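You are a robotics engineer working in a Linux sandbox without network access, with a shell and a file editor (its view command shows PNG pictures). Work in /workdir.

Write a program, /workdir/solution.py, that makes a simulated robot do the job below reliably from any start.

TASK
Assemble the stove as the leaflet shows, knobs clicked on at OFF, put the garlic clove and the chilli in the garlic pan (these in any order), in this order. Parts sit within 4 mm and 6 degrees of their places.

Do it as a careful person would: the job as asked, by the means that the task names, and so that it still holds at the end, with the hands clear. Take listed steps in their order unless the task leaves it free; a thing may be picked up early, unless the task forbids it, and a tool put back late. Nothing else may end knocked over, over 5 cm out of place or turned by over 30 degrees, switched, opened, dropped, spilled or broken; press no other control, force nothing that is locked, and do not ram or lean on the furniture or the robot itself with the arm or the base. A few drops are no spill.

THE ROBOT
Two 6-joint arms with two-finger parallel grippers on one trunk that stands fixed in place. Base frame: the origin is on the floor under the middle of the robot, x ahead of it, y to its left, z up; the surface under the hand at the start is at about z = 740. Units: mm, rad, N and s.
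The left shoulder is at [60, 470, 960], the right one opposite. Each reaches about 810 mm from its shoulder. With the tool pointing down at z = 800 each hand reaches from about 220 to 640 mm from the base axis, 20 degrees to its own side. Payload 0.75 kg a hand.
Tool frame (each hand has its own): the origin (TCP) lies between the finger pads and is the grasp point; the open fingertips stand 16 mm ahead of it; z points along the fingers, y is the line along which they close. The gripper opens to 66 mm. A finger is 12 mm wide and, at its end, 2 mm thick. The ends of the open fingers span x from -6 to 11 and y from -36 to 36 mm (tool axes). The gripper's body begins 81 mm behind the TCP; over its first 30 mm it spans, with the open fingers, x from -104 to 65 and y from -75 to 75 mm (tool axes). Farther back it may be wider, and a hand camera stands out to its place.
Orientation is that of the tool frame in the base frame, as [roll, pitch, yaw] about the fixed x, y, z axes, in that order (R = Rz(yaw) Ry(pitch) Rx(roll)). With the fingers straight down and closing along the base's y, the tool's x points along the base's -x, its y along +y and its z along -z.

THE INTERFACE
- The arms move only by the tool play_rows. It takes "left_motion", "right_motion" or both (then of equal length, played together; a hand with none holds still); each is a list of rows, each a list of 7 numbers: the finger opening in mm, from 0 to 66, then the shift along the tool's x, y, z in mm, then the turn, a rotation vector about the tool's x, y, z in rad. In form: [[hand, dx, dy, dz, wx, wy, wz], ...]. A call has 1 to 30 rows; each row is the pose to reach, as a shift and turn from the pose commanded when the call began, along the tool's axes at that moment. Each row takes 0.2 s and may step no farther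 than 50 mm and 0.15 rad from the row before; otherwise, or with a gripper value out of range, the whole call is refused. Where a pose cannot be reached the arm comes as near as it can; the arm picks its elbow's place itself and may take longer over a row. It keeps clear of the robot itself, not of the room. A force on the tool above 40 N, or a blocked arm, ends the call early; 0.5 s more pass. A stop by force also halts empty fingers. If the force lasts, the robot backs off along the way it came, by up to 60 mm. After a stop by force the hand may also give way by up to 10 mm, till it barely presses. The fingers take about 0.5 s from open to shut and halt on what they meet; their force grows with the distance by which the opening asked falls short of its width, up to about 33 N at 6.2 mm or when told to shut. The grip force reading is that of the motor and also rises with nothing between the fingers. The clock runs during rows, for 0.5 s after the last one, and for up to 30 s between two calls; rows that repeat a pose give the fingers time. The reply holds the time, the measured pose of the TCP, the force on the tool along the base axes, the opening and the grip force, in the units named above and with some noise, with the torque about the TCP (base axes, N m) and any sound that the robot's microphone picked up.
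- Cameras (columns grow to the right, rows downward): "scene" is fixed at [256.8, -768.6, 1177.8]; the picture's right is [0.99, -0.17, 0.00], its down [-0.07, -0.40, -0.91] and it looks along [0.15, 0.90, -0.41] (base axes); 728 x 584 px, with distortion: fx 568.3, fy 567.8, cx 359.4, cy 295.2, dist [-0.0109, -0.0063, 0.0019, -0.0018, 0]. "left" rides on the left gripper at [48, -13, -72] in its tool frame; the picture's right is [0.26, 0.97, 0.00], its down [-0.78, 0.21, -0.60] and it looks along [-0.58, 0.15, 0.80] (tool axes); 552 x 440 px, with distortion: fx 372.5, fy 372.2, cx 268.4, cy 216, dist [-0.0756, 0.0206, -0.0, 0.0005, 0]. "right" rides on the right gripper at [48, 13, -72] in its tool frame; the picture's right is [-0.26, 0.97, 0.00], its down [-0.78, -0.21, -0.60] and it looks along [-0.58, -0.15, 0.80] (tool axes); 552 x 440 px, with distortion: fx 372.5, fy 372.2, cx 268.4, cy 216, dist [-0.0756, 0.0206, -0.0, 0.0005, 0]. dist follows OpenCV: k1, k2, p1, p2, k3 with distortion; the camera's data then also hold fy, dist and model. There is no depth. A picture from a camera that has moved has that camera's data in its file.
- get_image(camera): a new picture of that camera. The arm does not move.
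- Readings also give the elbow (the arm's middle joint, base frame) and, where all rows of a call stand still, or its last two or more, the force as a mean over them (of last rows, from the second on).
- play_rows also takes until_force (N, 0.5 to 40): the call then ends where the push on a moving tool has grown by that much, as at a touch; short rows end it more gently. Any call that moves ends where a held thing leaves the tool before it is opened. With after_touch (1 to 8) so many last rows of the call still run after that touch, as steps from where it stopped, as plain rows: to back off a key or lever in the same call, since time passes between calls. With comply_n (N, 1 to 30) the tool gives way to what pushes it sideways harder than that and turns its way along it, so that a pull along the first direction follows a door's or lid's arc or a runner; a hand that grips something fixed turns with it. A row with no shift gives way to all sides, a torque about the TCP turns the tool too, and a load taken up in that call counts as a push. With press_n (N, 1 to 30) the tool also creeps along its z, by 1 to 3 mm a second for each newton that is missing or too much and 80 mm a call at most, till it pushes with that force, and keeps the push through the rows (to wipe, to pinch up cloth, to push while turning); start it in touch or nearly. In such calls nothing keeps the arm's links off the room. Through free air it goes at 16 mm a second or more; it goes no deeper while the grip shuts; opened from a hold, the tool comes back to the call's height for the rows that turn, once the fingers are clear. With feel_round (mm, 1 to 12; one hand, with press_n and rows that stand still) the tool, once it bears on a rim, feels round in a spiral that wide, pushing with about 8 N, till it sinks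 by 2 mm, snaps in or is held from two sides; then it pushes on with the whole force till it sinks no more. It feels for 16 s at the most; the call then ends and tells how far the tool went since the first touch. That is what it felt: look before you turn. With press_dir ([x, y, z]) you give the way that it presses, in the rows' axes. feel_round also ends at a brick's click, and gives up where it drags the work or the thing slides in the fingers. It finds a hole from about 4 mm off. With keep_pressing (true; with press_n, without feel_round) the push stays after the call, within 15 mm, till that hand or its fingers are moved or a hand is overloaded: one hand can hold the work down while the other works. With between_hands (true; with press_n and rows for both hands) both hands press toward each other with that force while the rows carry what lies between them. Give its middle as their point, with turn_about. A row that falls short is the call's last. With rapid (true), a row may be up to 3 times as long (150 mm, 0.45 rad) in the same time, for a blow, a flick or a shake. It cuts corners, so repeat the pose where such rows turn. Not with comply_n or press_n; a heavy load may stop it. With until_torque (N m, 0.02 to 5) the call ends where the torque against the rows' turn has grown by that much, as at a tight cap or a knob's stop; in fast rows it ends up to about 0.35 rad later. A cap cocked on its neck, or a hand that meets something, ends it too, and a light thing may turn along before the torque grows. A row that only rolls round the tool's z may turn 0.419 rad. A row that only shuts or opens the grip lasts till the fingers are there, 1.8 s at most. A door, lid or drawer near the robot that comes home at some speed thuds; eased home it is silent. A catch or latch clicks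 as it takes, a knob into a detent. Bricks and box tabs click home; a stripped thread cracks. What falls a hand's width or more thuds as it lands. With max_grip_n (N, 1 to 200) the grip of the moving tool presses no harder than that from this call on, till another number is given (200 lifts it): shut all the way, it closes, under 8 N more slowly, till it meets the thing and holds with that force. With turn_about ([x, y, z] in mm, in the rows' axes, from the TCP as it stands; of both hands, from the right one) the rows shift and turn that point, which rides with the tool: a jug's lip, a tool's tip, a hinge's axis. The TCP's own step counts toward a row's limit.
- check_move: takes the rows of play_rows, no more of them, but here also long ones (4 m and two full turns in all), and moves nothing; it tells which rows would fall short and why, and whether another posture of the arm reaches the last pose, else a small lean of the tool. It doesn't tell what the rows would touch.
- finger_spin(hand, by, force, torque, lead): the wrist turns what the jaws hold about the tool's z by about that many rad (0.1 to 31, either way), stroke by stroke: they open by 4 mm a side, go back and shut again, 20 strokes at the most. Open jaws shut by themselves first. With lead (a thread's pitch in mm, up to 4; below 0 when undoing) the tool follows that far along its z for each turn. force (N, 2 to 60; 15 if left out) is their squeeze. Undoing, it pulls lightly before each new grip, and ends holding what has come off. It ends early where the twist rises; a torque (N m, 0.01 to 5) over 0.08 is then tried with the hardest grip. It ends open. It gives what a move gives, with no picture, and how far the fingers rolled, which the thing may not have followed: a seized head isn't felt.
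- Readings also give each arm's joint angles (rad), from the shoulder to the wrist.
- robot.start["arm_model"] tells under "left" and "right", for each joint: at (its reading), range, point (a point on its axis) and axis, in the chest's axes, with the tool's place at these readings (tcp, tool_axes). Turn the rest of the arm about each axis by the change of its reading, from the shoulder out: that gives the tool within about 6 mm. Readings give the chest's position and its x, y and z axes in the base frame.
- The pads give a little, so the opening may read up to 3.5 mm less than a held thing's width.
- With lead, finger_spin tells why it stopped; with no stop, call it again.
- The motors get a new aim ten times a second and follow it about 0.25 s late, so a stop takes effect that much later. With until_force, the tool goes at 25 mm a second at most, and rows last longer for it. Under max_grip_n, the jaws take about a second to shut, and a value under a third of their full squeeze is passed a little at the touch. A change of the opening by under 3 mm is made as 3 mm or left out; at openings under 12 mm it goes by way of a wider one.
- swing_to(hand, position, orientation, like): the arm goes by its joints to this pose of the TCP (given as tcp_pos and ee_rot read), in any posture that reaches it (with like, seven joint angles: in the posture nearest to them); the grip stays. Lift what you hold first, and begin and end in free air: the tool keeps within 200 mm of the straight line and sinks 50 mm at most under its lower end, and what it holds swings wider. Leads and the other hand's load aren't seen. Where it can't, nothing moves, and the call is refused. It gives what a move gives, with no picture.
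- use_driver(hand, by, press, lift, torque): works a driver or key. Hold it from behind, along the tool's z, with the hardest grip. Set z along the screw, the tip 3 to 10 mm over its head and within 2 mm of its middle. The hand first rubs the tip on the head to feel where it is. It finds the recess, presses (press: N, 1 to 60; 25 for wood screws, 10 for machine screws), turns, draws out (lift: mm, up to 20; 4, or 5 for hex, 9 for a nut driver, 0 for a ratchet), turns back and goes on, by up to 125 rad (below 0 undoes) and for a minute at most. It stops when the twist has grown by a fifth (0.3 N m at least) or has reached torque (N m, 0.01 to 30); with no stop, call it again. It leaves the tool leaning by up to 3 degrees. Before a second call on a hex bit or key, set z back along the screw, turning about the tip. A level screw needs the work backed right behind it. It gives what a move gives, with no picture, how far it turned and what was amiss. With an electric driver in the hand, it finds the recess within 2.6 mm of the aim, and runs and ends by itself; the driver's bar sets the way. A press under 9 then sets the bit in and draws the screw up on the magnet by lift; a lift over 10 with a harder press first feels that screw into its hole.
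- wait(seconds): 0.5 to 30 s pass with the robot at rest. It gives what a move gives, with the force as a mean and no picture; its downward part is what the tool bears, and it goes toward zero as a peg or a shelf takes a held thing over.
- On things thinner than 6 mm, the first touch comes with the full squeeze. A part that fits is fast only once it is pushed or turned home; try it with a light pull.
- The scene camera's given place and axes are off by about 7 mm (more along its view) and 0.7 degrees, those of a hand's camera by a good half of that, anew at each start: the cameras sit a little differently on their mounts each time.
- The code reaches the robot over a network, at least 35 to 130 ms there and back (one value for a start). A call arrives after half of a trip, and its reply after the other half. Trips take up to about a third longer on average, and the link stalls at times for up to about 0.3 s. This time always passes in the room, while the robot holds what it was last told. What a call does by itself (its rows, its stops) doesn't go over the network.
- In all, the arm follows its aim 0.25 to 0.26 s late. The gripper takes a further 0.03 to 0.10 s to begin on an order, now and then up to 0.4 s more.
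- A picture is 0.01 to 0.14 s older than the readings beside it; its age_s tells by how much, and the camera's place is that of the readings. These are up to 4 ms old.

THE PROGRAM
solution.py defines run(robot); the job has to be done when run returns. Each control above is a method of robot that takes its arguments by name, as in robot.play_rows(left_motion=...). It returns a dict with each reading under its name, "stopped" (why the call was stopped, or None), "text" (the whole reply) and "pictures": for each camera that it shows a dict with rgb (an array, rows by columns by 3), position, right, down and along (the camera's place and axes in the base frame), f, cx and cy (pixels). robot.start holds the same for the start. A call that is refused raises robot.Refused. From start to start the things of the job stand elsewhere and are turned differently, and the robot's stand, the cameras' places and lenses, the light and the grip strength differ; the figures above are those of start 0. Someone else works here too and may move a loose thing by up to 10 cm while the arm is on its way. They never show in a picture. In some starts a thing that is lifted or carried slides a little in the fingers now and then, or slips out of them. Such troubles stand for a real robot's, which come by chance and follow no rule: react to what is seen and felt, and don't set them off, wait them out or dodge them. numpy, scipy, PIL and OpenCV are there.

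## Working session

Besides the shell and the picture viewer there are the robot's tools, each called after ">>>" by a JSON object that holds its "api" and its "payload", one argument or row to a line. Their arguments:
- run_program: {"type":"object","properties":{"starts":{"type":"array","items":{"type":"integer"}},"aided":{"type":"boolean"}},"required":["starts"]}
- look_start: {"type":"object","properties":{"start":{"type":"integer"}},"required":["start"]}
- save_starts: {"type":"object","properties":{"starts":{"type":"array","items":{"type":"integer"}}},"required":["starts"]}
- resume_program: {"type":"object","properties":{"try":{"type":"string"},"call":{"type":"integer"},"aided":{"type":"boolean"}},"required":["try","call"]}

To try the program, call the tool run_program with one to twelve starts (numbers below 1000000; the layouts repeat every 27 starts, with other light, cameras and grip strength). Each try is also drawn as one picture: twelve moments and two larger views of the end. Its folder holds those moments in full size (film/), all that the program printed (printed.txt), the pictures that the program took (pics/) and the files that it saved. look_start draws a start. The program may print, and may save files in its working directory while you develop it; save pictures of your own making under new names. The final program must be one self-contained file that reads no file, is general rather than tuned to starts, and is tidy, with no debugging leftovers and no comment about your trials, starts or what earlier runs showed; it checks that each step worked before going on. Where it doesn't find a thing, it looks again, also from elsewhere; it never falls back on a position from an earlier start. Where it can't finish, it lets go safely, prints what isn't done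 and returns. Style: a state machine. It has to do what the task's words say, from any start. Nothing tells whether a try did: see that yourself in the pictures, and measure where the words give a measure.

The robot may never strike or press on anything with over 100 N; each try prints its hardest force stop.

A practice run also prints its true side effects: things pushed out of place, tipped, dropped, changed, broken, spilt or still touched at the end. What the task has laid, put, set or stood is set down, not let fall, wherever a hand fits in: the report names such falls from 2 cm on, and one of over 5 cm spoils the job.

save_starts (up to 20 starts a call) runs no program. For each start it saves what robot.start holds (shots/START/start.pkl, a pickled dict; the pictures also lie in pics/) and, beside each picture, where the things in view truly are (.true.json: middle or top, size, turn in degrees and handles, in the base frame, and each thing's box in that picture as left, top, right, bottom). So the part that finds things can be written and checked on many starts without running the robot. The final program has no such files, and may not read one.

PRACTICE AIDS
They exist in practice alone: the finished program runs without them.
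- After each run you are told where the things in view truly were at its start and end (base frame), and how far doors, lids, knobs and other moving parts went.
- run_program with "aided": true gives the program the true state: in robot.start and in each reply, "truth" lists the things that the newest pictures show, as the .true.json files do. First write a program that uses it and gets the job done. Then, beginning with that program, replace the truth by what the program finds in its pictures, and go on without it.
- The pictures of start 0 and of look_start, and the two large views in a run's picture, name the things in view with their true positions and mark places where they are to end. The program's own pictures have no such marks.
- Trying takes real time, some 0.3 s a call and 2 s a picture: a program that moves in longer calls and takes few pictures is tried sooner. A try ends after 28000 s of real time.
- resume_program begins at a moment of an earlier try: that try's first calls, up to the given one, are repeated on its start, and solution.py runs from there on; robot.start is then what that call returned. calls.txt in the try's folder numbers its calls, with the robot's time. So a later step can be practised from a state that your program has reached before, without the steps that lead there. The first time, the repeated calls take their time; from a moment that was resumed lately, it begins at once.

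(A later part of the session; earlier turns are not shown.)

```bash
cd /workdir; cat src/d_arm.py src/e_parts.py
```

```text
# ---------------------------------------------------------------- one arm: its calibration, moves and camera

class Calibration:
    """Where an arm's tool and camera truly are for given joint readings, in the stove's frame."""

    SPREAD = np.r_[0.01, 0.03, 0.03, 0.06, 0.06, 0.06,            # offsets of the joints
                   1e-6, 0.001, 0.001, 0.005, 0.005, 1e-6,        # their give under load
                   30, 30, 4, 0.004, 0.004, 0.1,                  # the arm's foot
                   3.5, 2.5, 4, 0.005, 0.005, 0.005]              # the camera's mount
    GIVE = np.r_[0, 0.0003, 0, -0.005, -0.005, 0]
    JITTER = np.r_[0.3, 0.3, 0.3, 0.002, 0.002, 0.002]
    FINGER_JITTER = np.r_[0.7, 0.3, 0.3, 0.0007, 0.0007, 0.0007]

    def __init__(self, side):
        self.side, self.mirror = side, 1 if side == "right" else -1
        self.origin = np.eye(4)
        self.finger_match = None
        self.adopt(np.zeros(len(self.SPREAD)))

    def start_from(self, origin):
        self.origin = origin
        self.adopt(self.errors)

    def adopt(self, errors):
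        self.errors = errors
        self.offsets, give, foot, mount = errors.reshape(4, 6)
        self.give = self.GIVE + give
        pivot = shift(*shoulder(self.mirror))
        self.foot = self.origin @ pivot @ from_vector(foot) @ inverse(pivot)
        self.mount = MOUNTS[self.side] @ from_vector(mount)

    def tool(self, joints):
        return self.foot @ forward(self.mirror, joints + self.offsets + self.give * loads(joints))

    def joints(self, tool):
        true = backward(self.mirror, inverse(self.foot) @ tool)
        return true - self.offsets - self.give * loads(true - self.offsets)

    def solve(self, sightings):
        """Fits all errors to the fingers as seen and to (joints, match) pairs that locate the camera."""
        def weight(match, floor):
            spread = np.linalg.inv(match.information / 4 + 1e-6 * np.eye(6)) + np.diag(floor ** 2)
            return np.linalg.cholesky(np.linalg.inv(spread)).T

        weights = [weight(match, self.JITTER) for _, match in sightings]
        finger_weight = weight(self.finger_match, self.FINGER_JITTER)

        def misses(scaled):
            self.adopt(scaled * self.SPREAD)
            rows = [scaled, finger_weight @ to_vector(inverse(self.finger_match.pose) @ self.mount)]
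            for (joints, match), weights_here in zip(sightings, weights):
                miss = weights_here @ to_vector(inverse(match.pose) @ self.tool(joints) @ self.mount)
                rows.append(miss / (1 + miss @ miss / 25) ** 0.4)
            return np.concatenate(rows)

        self.adopt(least_squares(misses, self.errors / self.SPREAD, method="lm").x * self.SPREAD)


class Arm:
    """Moves the tool through true poses, allowing for the sag and the friction of the joints."""

    SAG = np.array([0, 2.3, 3.0, 0, 10, 0]) * 1e-3

    def __init__(self, robot, side):
        self.robot, self.side = robot, side
        self.calibration = Calibration(side)
        self.mirror = self.calibration.mirror
        self.drift = np.eye(4)
        self.extra_sag, self.empty_sag = np.zeros(6), np.zeros(6)
        self.friction = np.array([4, 11, 10, 3, 3, 4]) * 1e-3
        self.opening, self.heard = OPEN, ""
        self.read(robot.start)
        self.command, self.in_step = self.joints - self.sag(self.joints), False

    def read(self, reply):
        pose = shift(*reply[self.side + "_tcp_pos"])
        pose[:3, :3] = Rotation.from_euler("xyz", reply[self.side + "_ee_rot"]).as_matrix()
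        self.joints = backward(self.mirror, pose)
        self.width = reply[self.side + "_gripper_width"]
        self.heard += "".join(line for line in reply.get("text", "").splitlines() if "heard" in line)
        self.reply = reply

    @property
    def pose(self):
        return self.drift @ self.calibration.tool(self.joints)

    @property
    def shoulder(self):
        return apply(self.calibration.foot, shoulder(self.mirror))

    def joints_for(self, pose):
        return self.calibration.joints(inverse(self.drift) @ pose)

    def joints_near(self, pose, joints):
        """The posture within the limits that comes nearest to the pose on the way from these joint angles."""
        return np.clip(joints + wrap(self.joints_for(pose) - joints), JOINT_LOW - 0.03, JOINT_HIGH + 0.03)

    def reaches(self, pose):
        return within_limits(self.joints_for(pose))

    def sag(self, joints):
        return self.SAG * loads(joints) + self.extra_sag

    def play(self, commands, **options):
        """Plays joint commands as rows; tells whether all of them were played."""
        steps, last = [], self.command
        for command in commands:
            step = to_vector(inverse(forward(self.mirror, last)) @ forward(self.mirror, command))
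            count = int(max(np.linalg.norm(step[:3]) / 42, np.linalg.norm(step[3:]) / 0.13)) + 1
            steps += list(np.linspace(last, command, count + 1)[1:])
            last = command
        for first in range(0, len(steps), 30):
            chunk = steps[first:first + 30]
            origin = inverse(forward(self.mirror, self.command))
            rows = [[self.opening] + to_vector(origin @ forward(self.mirror, step)).tolist() for step in chunk]
            self.read(self.robot.play_rows(**{self.side + "_motion": rows}, **options))
            self.command = chunk[-1]
            cut_short = self.reply["stopped"] or "out of reach" in self.reply["text"]
            if cut_short or "press_n" in options:
                self.command, self.in_step = self.joints - self.sag(self.joints), False
                return not cut_short
        return True

    def synchronise(self):
        """Makes the commanded pose known again, by a swing to where the arm already is."""
        if not self.in_step:
            command = self.joints - self.sag(self.joints)
            pose = forward(self.mirror, command)
            try:
                self.read(self.robot.swing_to(hand=self.side, position=pose[:3, 3].tolist(),
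                                              orientation=Rotation.from_matrix(pose[:3, :3]).as_euler("xyz").tolist()))
            except self.robot.Refused:
                return
            self.command, self.in_step = command, not self.reply["stopped"]

    def follow(self, poses, free=True, **options):
        """One row for each pose; in free air the sag and friction that show at the end are learnt."""
        resting, ways, commands = self.joints, np.zeros(6), []
        for pose in poses:
            joints = self.joints_near(pose, resting)
            moving = np.abs(joints - resting) > 0.0015
            ways, resting = np.where(moving, np.sign(joints - resting), ways), np.where(moving, joints, resting)
            commands.append(resting - self.sag(resting) + ways * self.friction)
        done = self.play(commands + commands[-1:], **options)
        if done and free:
            miss = self.pose[:3, 3] - poses[-1][:3, 3]
            force = apply(self.calibration.foot, self.reply[self.side + "_contact_force"]) - self.calibration.foot[:3, 3]
            if np.linalg.norm(miss) > 6 and force @ unit(miss) > 9:
                return False
            surprise = np.clip(self.joints - resting, -0.02, 0.02) * np.abs(ways) * self.in_step
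            self.extra_sag += 0.4 * surprise
            self.friction = np.clip(self.friction - 0.12 * surprise * ways, 0.001, 0.02)
        return done

    def line(self, start, end, step=30.0):
        change = to_vector(inverse(start) @ end)
        count = int(max(np.linalg.norm(change[:3]) / step, np.linalg.norm(change[3:]) / (step * 0.004))) + 1
        return [blend(start, end, (k + 1) / count) for k in range(count)]

    def move(self, pose, step=30.0, free=True, **options):
        return self.follow(self.line(self.pose, pose, step), free, **options)

    def settle(self, pose, tolerance=0.8, point=(0, 0, TIPS_Z), tries=5):
        """Moves till this point of the tool lies within the tolerance of where the pose has it."""
        for _ in range(tries):
            if np.linalg.norm(apply(self.pose, point) - apply(pose, point)) < tolerance:
                break
            if not self.move(pose, 15.0):
                return False
        return True

    def grip(self, opening, force=200.0):
        """Opens or shuts the fingers with the arm at rest."""
        if self.opening > 0:
            self.empty_sag = self.extra_sag.copy()
        self.opening, self.extra_sag = float(opening), self.empty_sag.copy()
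        return self.play([self.joints - self.sag(self.joints)] * 4, max_grip_n=force)

    def picture(self):
        """A new picture, with the joint readings that belong to it."""
        picture = self.robot.get_image(camera=self.side)["pictures"][self.side]
        tool = given_pose(picture) @ inverse(self.given_mount)
        self.joints = backward(self.mirror, tool)
        return picture

    @property
    def given_mount(self):
        start = self.robot.start
        tool = shift(*start[self.side + "_tcp_pos"])
        tool[:3, :3] = Rotation.from_euler("xyz", start[self.side + "_ee_rot"]).as_matrix()
        return inverse(tool) @ given_pose(start["pictures"][self.side])

    def view(self, picture, joints):
        tool = self.drift @ self.calibration.tool(joints)
        return View(picture, tool @ self.calibration.mount).without(
            apply(tool, hull) for hull in finger_pair(FINGER_HULL, self.width))


def given_pose(picture):
    pose = shift(*picture["position"])
    axes = np.array([picture["right"], picture["down"], picture["along"]]).T
    pose[:3, :3] = Rotation.from_matrix(axes).as_matrix()
    return pose


# ---------------------------------------------------------------- the kinds of parts

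class Solid:
    """An upright block with rounded corners, or a ring if it is hollow, in its owner's frame."""

    def __init__(self, top, radius=0.0, half=(0, 0), at=(0, 0), hollow=-np.inf):
        self.top, self.radius, self.half, self.at, self.hollow = top, radius, np.array(half), np.array(at), hollow

    def distance(self, points):
        plan = points[:, :2] - self.at
        beyond = np.abs(plan) - self.half
        aside = np.linalg.norm(np.maximum(beyond, 0), axis=1) + np.minimum(beyond.max(1), 0) - self.radius
        return np.maximum(np.maximum(aside, self.hollow - np.linalg.norm(plan, axis=1)), points[:, 2] - self.top)

    def corners(self):
        ways = apply(turn(z=np.pi / 16), circle(1, 0))
        plan = ways * self.radius + np.sign(ways) * np.r_[self.half, 0] + np.r_[self.at, 0]
        if self.half.any():
            plan = path(plan, step=25, closed=True).points
        return np.r_[plan, plan + [0, 0, self.top]]


def pinch(point, past, tilt=0.0, slope=0.0):
    """Tool pose that pinches across y at a point, with the fingertips that far past it.

    The fingers lean by tilt about the line of closing, and that line rises toward -y by slope.
    """
    return shift(*point) @ turn(x=-slope) @ turn(y=tilt) @ DOWN @ shift(-PADS_X, 0, past - TIPS_Z)


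def pinches(point, lowest, headings, tilts):
    """Level pinches round a point whose fingertips reach down to the height lowest."""
    return [shift(*point) @ turn(z=way) @ pinch((0, 0, 0), (point[2] - lowest - 5 * abs(np.sin(tilt))) / np.cos(tilt), tilt)
            for way in headings for tilt in tilts]


def rim_pinches(radius, height, past, slope, bearings, tilts):
    """Pinches on a sloping wall, with the hand either way round."""
    return [turn(z=bearing - np.pi / 2) @ pinch((0, radius, height), past, tilt, slope)
            @ shift(PADS_X) @ turn(z=flip) @ shift(-PADS_X)
            for bearing in bearings for tilt in tilts for flip in (0, np.pi)]


def slope_of(grasp):
    return np.arcsin(abs(grasp[2, 1]))


ROUND = np.arange(24) * np.pi / 12
BOTH_WAYS = (0, np.pi)
TILTS = (0, -0.15, 0.15, -0.3, 0.3, -0.45, -0.58, -0.7, -0.82)


class Kind:
    """What a sort of part looks like, the room that it takes and how it is held.

    A mark is the part of its edges that tells the heading of an otherwise round thing; slack is by how many
    mm its outline may differ from the model, and hue bounds the ratios of red to green and to blue on it.
    A thing that is held by its rim droops till the rim has about the slope hang, and lands on its far edge
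    first, whose radius and height are its heel.
    """

    def __init__(self, name, edges, solids, grasps, width, gape, period=0.0, mark=None, slack=0.4, hue=None,
                 contrast=0.03, force=200.0, levels=(TRAY_Z, TOP_Z), hang=None, heel=None):
        self.name, self.body, self.mark, self.solids, self.grasps = name, edges, mark, solids, grasps
        self.width, self.gape, self.period, self.slack, self.hue, self.force = width, gape, period, slack, hue, force
        self.contrast, self.levels, self.hang, self.edges = contrast, levels, hang, edges + mark if mark else edges
        self.heel = heel
        self.corners = np.concatenate([solid.corners() for solid in solids])
        self.radius = np.linalg.norm(self.corners[:, :2], axis=1).max()
        self.height = self.corners[:, 2].max()

    def reaches(self, view, pose, miss):
        """How many pixels to seek for the edges, round by round, if the pose may be that many mm off."""
        scale = view.lens[0, 0] / np.linalg.norm(view.pose[:3, 3] - pose[:3, 3])
        last = max(2.0, self.slack * scale / 0.6)
        return np.geomspace(max(miss * scale, 2 * last), last, 4)

    def refine(self, views, pose, spread):
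        spread = np.array(spread) * [1, 1, 1, 1, 1, 1 if self.period else 1e-3]
        return fit(views, self.edges, pose, spread, self.reaches(views[0], pose, 1.5 * spread[0]))

    def merit(self, view, match, share=0.77):
        """From 0 to 1: how sure it is that the match shows such a thing, of which that share should be in view."""
        seen, found = match.shares(slice(len(self.body.points)), self.contrast)
        if self.hue and seen > 0:
            red, green, blue = view.colours(apply(match.pose, self.body.points)).T + 8
            ratios = np.median([red / green, red / blue], axis=1) if len(red) else np.zeros(2)
            if np.any(ratios < self.hue[0]) or np.any(ratios > self.hue[1]):
                return 0.0
        return found * min(1.0, 0.5 + 0.5 * seen / share) * (seen > 0.3 * share)

    def marked(self, match):
        """From 0 to 1: how sure the heading of the match is."""
        seen, found = match.shares(slice(len(self.body.points), None), 0.08)
        return found * min(1.0, 2 * seen) if self.mark else 1.0

    def candidates(self, view, centre, radius):
        """Things of this kind that seem to stand about centre, the best first."""
        size = np.linalg.norm(self.body.points[:, :2], axis=1).max()
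        cell = float(np.clip(size / 18, 1.3, 3.0))
        yaws = np.arange(0, self.period, min(0.2, 2.2 * cell / self.radius)) if self.period else [0.0]
        sparse = self.edges[::max(1, len(self.edges.points) // 90) | 1]
        things = []
        for pose in view.search(sparse, centre, radius, yaws, cell, 4, 0.5):
            match = self.refine([view], pose, (4, 4, 1.5, 0.01, 0.01, 0.15))
            if self.mark and self.merit(view, match) > 0.4:
                foot = match.pose[:3, 3]
                turned = [self.refine([view], upright(*foot, heading(guess)), (2, 2, 1, 0.01, 0.01, 0.15))
                          for guess in view.search(self.mark, foot, cell, yaws, cell, 3, 0.4)]
                match = max(turned + [match], key=lambda each: self.marked(each) + self.merit(view, each))
            things.append(Thing(self, match.pose, self.merit(view, match), self.marked(match) > 0.55))
        return sorted(things, key=Thing.rank, reverse=True)

    def near(self, view, frame, pose, spread, tries=120):
        """The thing that the view shows about this pose, which may be off by the spread along the frame's axes."""
        edges, reaches = self.edges.at(inverse(frame) @ pose), self.reaches(view, pose, 3.5)
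        starts = np.random.default_rng(0).normal(size=(tries, 6)) * np.linspace(0, 3, tries)[:, None] ** 0.5
        expected = fit([view], self.edges, pose, [1e-3] * 6, reaches[-1:])
        share = np.clip(0.8 * expected.shares(slice(len(self.body.points)), FAINT)[0], 0.1, 0.4)
        unmarked = expected.shares(slice(len(self.body.points), None), FAINT)[0] < 0.3
        best, most = None, -np.inf
        for count, start in enumerate(starts):
            match = fit([view], edges, frame, spread, reaches, start * spread)
            strain = np.linalg.norm(to_vector(inverse(frame) @ match.pose) / spread)
            match.pose = match.pose @ inverse(frame) @ pose
            thing = Thing(self, match.pose, self.merit(view, match, share), unmarked or self.marked(match) > 0.5)
            if thing.rank() - 0.02 * strain > most:
                best, most = thing, thing.rank() - 0.02 * strain
            if best.headed and best.merit > 0.92 - 0.002 * count:
                break
        return best


class Thing:
    """A part that has been seen: how sure that is, whether its heading is known and which step it serves."""

    def __init__(self, kind, pose, merit=1.0, headed=True):
        self.kind, self.pose, self.merit, self.headed = kind, pose, merit, headed
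        self.step = None

    def rank(self):
        return self.merit + 0.2 * self.headed

    def distance(self, points):
        local = apply(inverse(self.pose), points)
        return np.min([solid.distance(local) for solid in self.kind.solids], axis=0)

    def hulls(self):
        return [apply(self.pose, solid.corners()) for solid in self.kind.solids]

    def clashes(self, other):
        """Whether the two claim the same place."""
        here, there = self.pose[:3, 3], other.pose[:3, 3]
        middles = np.array([here + [0, 0, 9], there + [0, 0, 9]])
        return abs(here[2] - there[2]) < 10 and min(np.linalg.norm(here - there) - 18, other.distance(middles)[0],
                                                    self.distance(middles)[1]) < 0


def head(name, crown, spigot, bore):
    edges = (ring(bore, 43.5, DARK, count=20) + ring(spigot - 1.4, 43.5, count=36) + ring(crown, 36.6)
             + ring(spigot, 37, outward=1, up=0, count=36) + ring(crown, 25.5, outward=1, up=-0.2))
    return Kind(name, edges, [Solid(43.5, crown)], pinches((0, 0, 31), 23, ROUND, TILTS), 2 * crown,
                min(OPEN, 2 * crown + 14), force=8.0)


def cap(name, radius, shoulder_z, foot_z, *top):
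    edges = joined([ring(radius, shoulder_z, WARM, -1, 0.35, 60), ring(radius - 0.1, foot_z, WARM, 1, -0.05, 60), *top])
    return Kind(name, edges, [Solid(11, radius)], pinches((0, 0, 4), 1, ROUND, TILTS), 2 * radius,
                min(OPEN, 2 * radius + 14), slack=0.6, hue=((1.0, 1.4), (2.0, 30)), contrast=0.08, force=6.0)


def food(name, outline, half_length, hue, contrast):
    return Kind(name, rounded(outline, 9, WARM), [Solid(18, 10, (half_length - 10, 0))],
                pinches((-4, 0, 9), 2.5, BOTH_WAYS, TILTS), 19, 36, 2 * np.pi, slack=2.0, hue=hue, contrast=contrast,
                force=5.0, levels=(TRAY_Z, TOP_Z, GRATE_Z + 3))


def support_edges():
    arms = []
    for k in range(8):
        inner, outer = (51, 126) if k % 2 else (34.4, 90)
        lines = [path([(inner, 1.8), (inner, -1.8)], 33.6, DARK, face=(1, 0, 0.3))]
        for side in (1, -1):
            lines += [path([(inner + 1, 1.8 * side), (outer - 8, 1.8 * side)], 33.6, side, 5.5, (0, -side, 0.3)),
                      path([(inner + 1, 1.8 * side), (outer - 14, 1.8 * side)], 24.1, side, 5.5, (0, side, 0))]
            if k % 2 == 0:
                lines.append(rod((88.3, 8 * side, 3), (88.3, 80 * side, 3), 2.7, DARK, 8))
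        arms.append(joined(lines).at(turn(z=k * np.pi / 4)))
    return joined(arms)


def handle_edges():
    core = np.array([(97, 4.1, 41), (125, 5.3, 47.2), (160, 6.5, 53), (205, 5.8, 60)])
    sides = path(core[::-1], step=6) + path(core * [1, -1, 1], step=6)
    return Edges(sides.points, sides.directions, COLD, girths=-3.1)


SPOON_SIDE = np.array([(-109.6, 2.5, 3), (-105.2, 6.6, 4), (20, 6.7, 4), (31.5, 7.7, 4), (41.3, 11.9, 3),
                       (53.7, 17.2, 3), (68, 20.9, 3), (82.4, 21.7, 3), (95, 19.4, 3), (105.1, 12.3, 3),
                       (110.3, 4, 3)])

RIM_RADIUS, RIM_HEIGHT = 73.0, 25.5
BOWL = Kind("drip bowl", ring(75.8, 25.5, count=72) + ring(32.7, 2.5, count=48)
            + ring(50.7, 2.5, outward=-0.7, up=0.7, count=48) + ring(76, 17.5, outward=1, up=-0.1, count=48),
            [Solid(27, 76, hollow=55)], rim_pinches(71.8, 21.0, 10, 0.77, ROUND, (0, -0.3, 0.3)), 8, 18,
            hang=1.17, heel=(76, 17.5))
LARGE_HEAD, SMALL_HEAD = head("large burner head", 28, 21.3, 8.1), head("small burner head", 22, 15.5, 6.6)
LARGE_CAP = cap("large burner cap", 28.6, 9.4, 0)
SMALL_CAP = cap("small burner cap", 22.8, 7.6, -1.2, ring(13, 9.7, count=20))
SUPPORT = Kind("pan support", support_edges(), [Solid(34, half=(91, 91))],
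               [turn(z=way) @ grasp for way in ROUND[::6] for grasp in pinches((43, 0, 29), 20, BOTH_WAYS, TILTS)],
               4, 28, np.pi / 2)
KNOB = Kind("stove knob", rounded_ring(19.2, 2.3, 4.7, DARK, 60)[np.abs(circle(1, 0, 60)[:, 1]) > 0.4],
            [Solid(8, 19), Solid(25, 2, (15, 4))], pinches((0, 0, 17), 9, BOTH_WAYS, TILTS), 11, 30, 2 * np.pi,
            path(rectangle(7, 1.55), 25, LIGHT, 2.0, closed=True).at(shift(9)), slack=0.7, contrast=0.06,
            force=10.0)
SPOON = Kind("stirring spoon", rounded(np.r_[SPOON_SIDE * [1, -1, 1], SPOON_SIDE[::-1]], 6, WARM, 5),
             [Solid(11, 7.5, (102, 0)), Solid(11, 22, (8, 0), (80, 0))],
             [grasp for x in (8, -25, -55, -80) for grasp in pinches((x, 0, 5), 1, BOTH_WAYS, TILTS)], 14, 28, 2 * np.pi,
             slack=0.9, hue=((1.1, 1.5), (2.2, 8)), contrast=0.1, force=18.0, levels=(TRAY_Z + 8, GRATE_Z))
PAN = Kind("garlic pan", ring(85.9, 35.3, count=72) + ring(80.8, 35, count=60),
           [Solid(38, 87, hollow=66), Solid(61, 10, (62, 0), (145, 0))],
           [grasp for slope in (0.5, 0.35) for grasp in rim_pinches(
               78.5, 25, 12, slope, np.radians(np.arange(20, 341, 8)), np.linspace(-0.625, 0.625, 11))], 5, 26, 2 * np.pi,
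           handle_edges(), slack=0.8, levels=(TABLE_Z, GRATE_Z), hang=0.6, heel=(65, 0))
GARLIC = food("garlic clove", [(-18, 4, 3), (-14.4, -4.3, 5), (-8.2, -8.9, 8), (-1, -10.5, 8), (7.2, -7.4, 6), (13.3, -1.2, 3),
                               (17.8, 6.3, 1), (8.1, 7.8, 4), (-2, 9.4, 7), (-12, 10, 6)], 18, ((0.9, 1.0), (1.45, 2.6)), 0.04)
CHILLI = food("chilli", [(-28.1, 2.8, 5), (-25.1, -3.1, 7), (-19.1, -7.2, 8), (-7.9, -9, 8), (3.9, -8, 7), (17.1, -3.7, 4),
                         (29.7, 4.6, 1), (15, 5.6, 3.5), (-2, 6.6, 7), (-21.2, 9.7, 8), (-26, 8, 6)], 30, ((2.0, 2.0), (30, 30)), 0.25)
```

```bash
cd /workdir; cat src/f_scene.py src/g_setup.py src/h_plan.py
```

```text
# ---------------------------------------------------------------- what stands where, and ways round it

def box_points(xs, ys, zs):
    return np.array(list(itertools.product(xs, ys, zs)), float)


HAND_BODY = np.r_[box_points((-30, 0, 33), np.linspace(-78, 78, 9), (-76, -105)),
                  box_points((47, 68), (-28, 0, 28), (-70, -97)),
                  box_points((-112, -85, -55), (-30, 0, 30), (-95, -140)),
                  box_points((-35, 35), (-35, 35), (-140, -180, -220))]
FINGER_BODY = np.array([(-2, 1, 14), (8, 1, 14), (3, 3, 14), (-8, 2, 0), (12, 2, 0), (3, 10, 0), (-15, 3, -20),
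                        (16, 3, -20), (3, 19, -20), (-24, 4, -42), (28, 4, -42), (-20, 27, -42), (26, 27, -42)], float)


class Scene:
    """The things seen so far, in the stove's frame."""

    BODY = Solid(TOP_Z, half=(HALF_DEPTH, HALF_WIDTH))
    SPINDLE = Solid(TOP_Z + 11, 3, at=(SPINDLE_X, SIDE_Y))
    PEDESTAL = Solid(868, half=(185, 900))
    LEAFLET_X, LEAFLET_LEAN = 400.0, 0.25

    def __init__(self):
        self.things = []
        self.to_base = np.eye(4)

    def add(self, new):
        """Takes a thing in unless a surer one holds its place."""
        rivals = [thing for thing in self.things if thing.clashes(new)]
        if all(thing.step is None and thing.rank() < new.rank() for thing in rivals):
            self.things = [thing for thing in self.things if thing not in rivals] + [new]

    def floor(self, point):
        """The height of the table, the stove or the parts on it at this spot."""
        fitted = copy.copy(self)
        fitted.things = [thing for thing in self.things if thing.step and thing.step.done]
        column = np.array([(point[0], point[1], z) for z in np.arange(TABLE_Z, TABLE_Z + 160, 2.0)])
        return column[fitted.distance(column) <= 0, 2].max()

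    def distance(self, points, but=None):
        """How far each point is from the table, the stove and all known things but one."""
        folded = np.c_[points[:, 0], np.abs(points[:, 1]), points[:, 2]]
        in_well = np.linalg.norm(folded[:, :2] - [BURNER_X, SIDE_Y], axis=1) < 55
        distances = [points[:, 2] - TABLE_Z - 1, self.BODY.distance(points) + 24 * in_well,
                     self.SPINDLE.distance(folded), self.PEDESTAL.distance(apply(self.to_base, points)),
                     self.LEAFLET_X + self.LEAFLET_LEAN * (points[:, 2] - TABLE_Z) - points[:, 0]]
        low, high = points.min(0) - 40, points.max(0) + 40
        for thing in self.things:
            middle, size = thing.pose[:3, 3], thing.kind.radius + thing.kind.height
            if thing is not but and np.all(middle + size > low) and np.all(middle - size < high):
                distances.append(thing.distance(points))
        return np.min(distances, axis=0)

    def room(self, tools, points, but=None):
        """The least room round these points of the tool frame at any of these poses."""
        return self.distance(np.concatenate([apply(tool, points) for tool in tools]), but).min()


def fingers(opening):
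    return np.concatenate(finger_pair(FINGER_BODY, opening))


def hand(opening):
    return np.r_[HAND_BODY, fingers(opening)]


def aimed(arm, target, distance, swing, pitch, row=-0.2):
    """Tool pose that shows the target from that far off, at that height in the picture."""
    toward = np.asarray(target) - arm.shoulder
    tool = turn(z=np.arctan2(toward[1], toward[0]) + swing) @ turn(y=-pitch) @ DOWN
    return moved(tool, target - apply(tool @ arm.calibration.mount, distance * unit(np.array([0, row, 1]))))


def viewpoint(arm, scene, target, distance, swing=0.0, pitch=-0.35):
    """The free and reachable pose for a look at the target that comes nearest to this swing and pitch."""
    choices = itertools.product((0, -0.4, 0.4, -0.8, 0.8), np.arange(-0.6, 0.95, 0.1), (1, 1.2, 1.45, 1.75, 0.85))
    for more, tilt, scale in sorted(choices, key=lambda c: abs(c[0]) + 1.5 * abs(c[1] - pitch) + 2 * abs(c[2] - 1)):
        pose = aimed(arm, target, distance * scale, swing + more, tilt)
        if arm.reaches(pose) and pose[2, 3] > TABLE_Z + 85 and scene.room([pose], hand(OPEN)) > 30:
            return pose
    return None


def route(arm, scene, goal, load, clearance):
    """Poses that lead to the goal: up as far as need be, across by the joints, and down."""
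    start, points, pace = arm.pose, hand(max(arm.width, arm.opening)), 0.6 if load else 1.0
    if load:
        points = np.r_[points, apply(inverse(start) @ load.pose, load.kind.corners)]
    best, most = None, -np.inf
    for height in min(start[2, 3], goal[2, 3]) + np.arange(0, 260, 12):
        ends = [moved(pose, (0, 0, max(0.0, height - pose[2, 3]))) for pose in (start, goal)]
        first, last = arm.joints_near(ends[0], arm.joints), arm.joints_near(ends[1], arm.joints_for(goal))
        count = int(np.max(np.abs(last - first) / [0.07, 0.08, 0.1, 0.12, 0.12, 0.13]) / pace) + 2
        across = [arm.drift @ arm.calibration.tool(joints) for joints in np.linspace(first, last, count)]
        room = scene.room(across, points, load)
        if room > most:
            best, most = across, room
        if room >= clearance:
            break
    return arm.line(start, best[0], 22 * pace)[:-1] + best + arm.line(best[-1], goal, 20 * pace)


# ---------------------------------------------------------------- finding the stove and calibrating the arms on it

def match_fingers(pictures, side):
    """The camera's pose in the tool frame, from the outline of the open fingers in several pictures."""
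    brightest = dict(pictures[0], rgb=np.max([picture["rgb"] for picture in pictures], axis=0))
    return View(brightest, MOUNTS[side]).locate(finger_edges(OPEN), (3.5, 2.5, 4, 0.004, 0.004, 0.004), (35, 25, 16, 8, 4, 2))


def locate_roughly(view, stove):
    """Locates the camera in the stove's frame, given a rough pose of the stove."""
    view = copy.copy(view)
    view.pose = inverse(stove) @ view.pose
    return view.locate(STOVE, (20, 20, 15, 0.08, 0.08, 0.08), (30, 20, 12, 6, 3, 2))


def evidence(match):
    return match.seen * (match.found - 0.5)


def find_stove(views):
    """The stove's pose that the views agree on best, or None."""
    best, least = None, 0.2
    for view in views:
        eye, along = view.pose[:3, 3], view.pose[:3, 2]
        middle = eye + along * (TOP_Z - eye[2]) / along[2]
        for stove in view.search(STOVE[::2], (middle[0], middle[1], 0), 330, np.arange(-0.4, 0.41, 0.1), 7, 6, 0.15):
            total = sum(max(0, evidence(locate_roughly(other, stove))) for other in views)
            if total > least:
                best, least = stove, total
    return best


def sight_stove(view, trusted):
    """Locates the camera by the bare stove, or gives None; unless its pose is trusted, the stove is sought."""
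    if trusted:
        match = view.locate(STOVE, (5, 5, 5, 0.02, 0.02, 0.02), (12, 6, 3, 2))
    else:
        stoves = [np.eye(4)] + view.search(STOVE[::2], (0, 0, 0), 70, (-0.08, 0, 0.08), 6, 3, 0.1)
        match = max((locate_roughly(view, stove) for stove in stoves), key=evidence)
    return match if match.seen > 0.1 and match.found > 0.7 else None


def calibrate(arm, shots):
    """Fits the arm's calibration to (picture, joints) pairs; tells how many of them show the stove."""
    arm.calibration.finger_match = match_fingers([picture for picture, _ in shots], arm.side)
    for trusted in (False, True):
        matches = [(joints, sight_stove(arm.view(picture, joints), trusted)) for picture, joints in shots]
        sightings = [(joints, match) for joints, match in matches if match]
        arm.calibration.solve(sightings)
    return len(sightings)


CALIBRATION_VIEWS = {
    "left": [((35, -130), 260, 0.7, -0.2), ((-60, -130), 230, -0.5, -0.5), ((20, -130), 230, 0.0, 0.35),
             ((0, 0), 300, -1.2, -0.1), ((35, 130), 250, 1.2, -0.3), ((35, 130), 250, -0.3, 0.4),
             ((-40, 130), 280, 0.0, -0.6), ((0, 100), 280, 2.0, -0.2), ((0, -100), 280, 2.6, 0.2),
             ((0, -100), 280, -2.6, -0.1)],
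    "right": [((-40, -170), 330, 0.0, 0.1), ((-100, -190), 230, 0.5, 0.3), ((20, -170), 300, -0.6, 0.4),
              ((-90, -200), 220, -0.3, 0.6), ((0, -160), 350, 0.9, 0.2), ((-120, -220), 260, 0.0, -0.2),
              ((35, -150), 300, 0.2, 0.75), ((-50, -160), 280, 2.6, 0.2), ((-50, -160), 280, 2.0, -0.2),
              ((-50, -160), 280, -2.6, -0.1)]}


# ---------------------------------------------------------------- the leaflet's steps, and who carries what

class Place:
    """Where a part is set down. It engages from the height entry on; it is let go at the height gap, or in touch.

    Where a finger then lies under it, the hand backs off level by the overlap before it rises.
    """

    def __init__(self, pose, entry=0.0, gap=None, overlap=0.0, clicks=False, tolerance=2.8, angle=0.075):
        self.pose, self.entry, self.gap, self.overlap, self.clicks = pose, entry, gap, overlap, clicks
        self.tolerance, self.angle, self.exact = tolerance, angle, tolerance < 5

    def equals(self, kind):
        """All poses of such a part that count as this one."""
        period = kind.period or ROUND[1]
        return [self.pose @ turn(z=yaw) for yaw in np.arange(0, 2 * np.pi - 0.01, period)]

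    def misfit(self, thing):
        """How far the thing is off, as a share of what is allowed."""
        twist = wrap(heading(thing.pose) - heading(self.pose), thing.kind.period) if thing.kind.period else 0.0
        offset = thing.pose[:3, 3] - self.pose[:3, 3]
        return max(np.hypot(*offset[:2]) / self.tolerance, abs(offset[2]) / (3.2 if self.exact else self.tolerance),
                   np.hypot(twist, lean(thing.pose)) / self.angle)


class Step:
    """One part to be brought to one of its places, if need be by way of a depot that both arms reach."""

    def __init__(self, name, kind, places, depots=()):
        self.name, self.kind, self.places, self.depots = name, kind, places, depots
        self.thing, self.tries, self.picks = None, 0, []
        self.done = self.confirmed = self.clicked = False

    def misfit(self, thing):
        return min(place.misfit(thing) for place in self.places)


def loose(x, y, z, yaws=(0.0,), gap=None):
    return [Place(upright(x, y, z, yaw), gap=gap, tolerance=14.0, angle=np.inf) for yaw in yaws]


def leaflet():
    """The steps in their order."""
    def burner(side, z, yaw=0.0):
        return upright(BURNER_X, side * SIDE_Y, z, yaw)

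    sides = {LARGE: "large", SMALL: "small"}
    panel = loose(-102, -195, TOP_Z)
    steps = [Step(f"drip bowl in the {name} well", BOWL, [Place(burner(side, BOWL_Z), 26, 13.5, 13, tolerance=3.3)],
                  loose(-122, -203, TOP_Z)) for side, name in sides.items()]
    steps += [Step(f"{kind.name} on its jet", kind, [Place(burner(side, HEAD_Z), TOP_Z - HEAD_Z)], panel)
              for side, kind in ((LARGE, LARGE_HEAD), (SMALL, SMALL_HEAD))]
    steps += [Step(f"{kind.name} on its head", kind, [Place(burner(side, CAP_Z), 7)], panel)
              for side, kind in ((LARGE, LARGE_CAP), (SMALL, SMALL_CAP))]
    steps += [Step(f"pan support over the {name} burner", SUPPORT, [Place(burner(side, TOP_Z), 6, tolerance=3.3)])
              for side, name in sides.items()]
    steps += [Step(f"knob on the {name} burner's spindle", KNOB,
                   [Place(upright(SPINDLE_X, side * SIDE_Y, TOP_Z + 1), 10, clicks=True, tolerance=4.0)],
                   loose(-102, -200, TOP_Z, ROUND)) for side, name in sides.items()]
    steps.append(Step("spoon in its rest", SPOON, [Place(upright(0, 0, TOP_Z + 1), 7)],
                      loose(-30, -178, GRATE_Z, [1.3])))
    steps.append(Step("pan on the small burner", PAN, [Place(burner(SMALL, GRATE_Z, np.radians(-125)), 30, 0.5)],
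                      loose(BURNER_X, -SIDE_Y, GRATE_Z, ROUND)))
    steps += [Step(f"{kind.name} in the pan", kind,
                   [Place(burner(SMALL, GRATE_Z + 3, yaw) @ shift(0, aside), gap=1.0, tolerance=30.0, angle=np.inf)
                    for yaw in ROUND for aside in (-22, 22)], loose(-120, -185, TOP_Z, ROUND, gap=1.0))
              for kind in (GARLIC, CHILLI)]
    return steps


BACK = 45.0
AWKWARD = 2.2


class Move:
    """An arm, its grasp in the thing's frame, and the place and pose that it brings the thing to."""

    def __init__(self, cost, arm, grasp, place, goal):
        self.cost, self.arm, self.grasp, self.place, self.goal = cost, arm, grasp, place, goal
        self.pivot = apply(grasp, (0, 0, 5))
        self.across = unit(self.pivot * [-1, -1, 0])

    def droop(self, held):
        """By how much a thing that is held so has sunk on the side away from the pinch."""
        return np.arcsin((self.grasp @ held)[:3, 2] @ self.across)

    def drooping(self, held, droop):
        """The held pose after the thing has rocked on the pads to this droop."""
        return held @ rocked(self.pivot, self.across, droop - self.droop(held))


def effort(arm, scene, thing, pose, grasp):
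    """How awkward it is to hold the thing so at this pose; infinite if the arm can't."""
    tool = pose @ grasp
    tools = [tool, tool @ shift(z=-BACK / 2), tool @ shift(z=-BACK)]
    postures = np.array([arm.joints_for(each) for each in (tool, tools[-1], moved(tool, (0, 0, 60)))])
    if not all(within_limits(joints) for joints in postures) or np.ptp(postures[:, 5]) > 2:
        return np.inf
    there = Thing(thing.kind, pose)
    body = min(scene.room(tools, HAND_BODY, thing), there.distance(apply(tool, HAND_BODY)).min())
    tips = scene.room(tools, fingers(thing.kind.gape), thing)
    if body < 7 or tips < 0:
        return np.inf
    margin = np.minimum(postures - JOINT_LOW, JOINT_HIGH - postures).min()
    return lean(tool @ DOWN) + 0.06 / (margin + 0.06) + 0.08 * np.abs(postures[0, [3, 5]]).sum() + 8 / body


def drawback(arm, kind, grasp):
    """What speaks against a grasp wherever it is used: a long lever, much droop or a poor view of the thing."""
    if kind.hang:
        return 3 * max(0, 0.5 - slope_of(grasp)) + 0.04 * max(0, 84 - (grasp @ arm.calibration.mount)[2, 3])
    return 0.01 * np.linalg.norm(grasp[:2, 3]) * (kind is SPOON)


def best_move(arm, scene, thing, start, places, tried=()):
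    """The least awkward way for this arm to bring the thing from start to one of the places, or None.

    Tool poses that have been tried before count against a grasp.
    """
    def repeats(grasp):
        return sum(other is arm and np.abs(tool - start @ grasp)[:3, :3].max() < 0.25 for other, tool in tried)

    picks = sorted((effort(arm, scene, thing, start, grasp) + drawback(arm, thing.kind, grasp) + 0.4 * repeats(grasp), k)
                   for k, grasp in enumerate(thing.kind.grasps))
    goals = [(place, goal) for place in places for goal in place.equals(thing.kind)
             if scene.room([goal], thing.kind.corners + [0, 0, 4], thing) > 0 or len(places) == 1]
    best = None
    for rank, (cost, k) in enumerate(picks):
        if cost == np.inf or best and (cost > best.cost - 0.2 or rank * len(goals) > 250):
            break
        grasp = thing.kind.grasps[k]
        posture, slant = arm.joints_for(start @ grasp), max(0, lean(grasp @ DOWN) - 0.2) * (not thing.kind.hang)
        for place, goal in goals:
            total = (cost + effort(arm, scene, thing, moved(goal, (0, 0, place.gap or 0)), grasp)
                     + 0.12 * np.abs(arm.joints_for(goal @ grasp) - posture)[3:].sum() + 3 * slant * place.exact)
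            if total < (best.cost if best else np.inf):
                best = Move(total, arm, grasp, place, goal)
    return best


def plan(arms, scene, step, thing):
    """The next move for the step: straight to its place, or to a depot from which the left arm goes on."""
    moves = [best_move(arm, scene, thing, thing.pose, step.places, step.picks) for arm in arms]
    if not any(move and move.cost < AWKWARD for move in moves):
        for depot in (depot for depot in step.depots if depot.misfit(thing) > 1 or not any(moves)):
            onward = best_move(arms[0], scene, thing, depot.pose, step.places)
            for arm in arms if onward else ():
                move = best_move(arm, scene, thing, thing.pose, [depot], step.picks)
                if move:
                    move.cost = max(move.cost, onward.cost) + 0.8
                    moves.append(move)
    return min(filter(None, moves), key=lambda move: move.cost, default=None)
```

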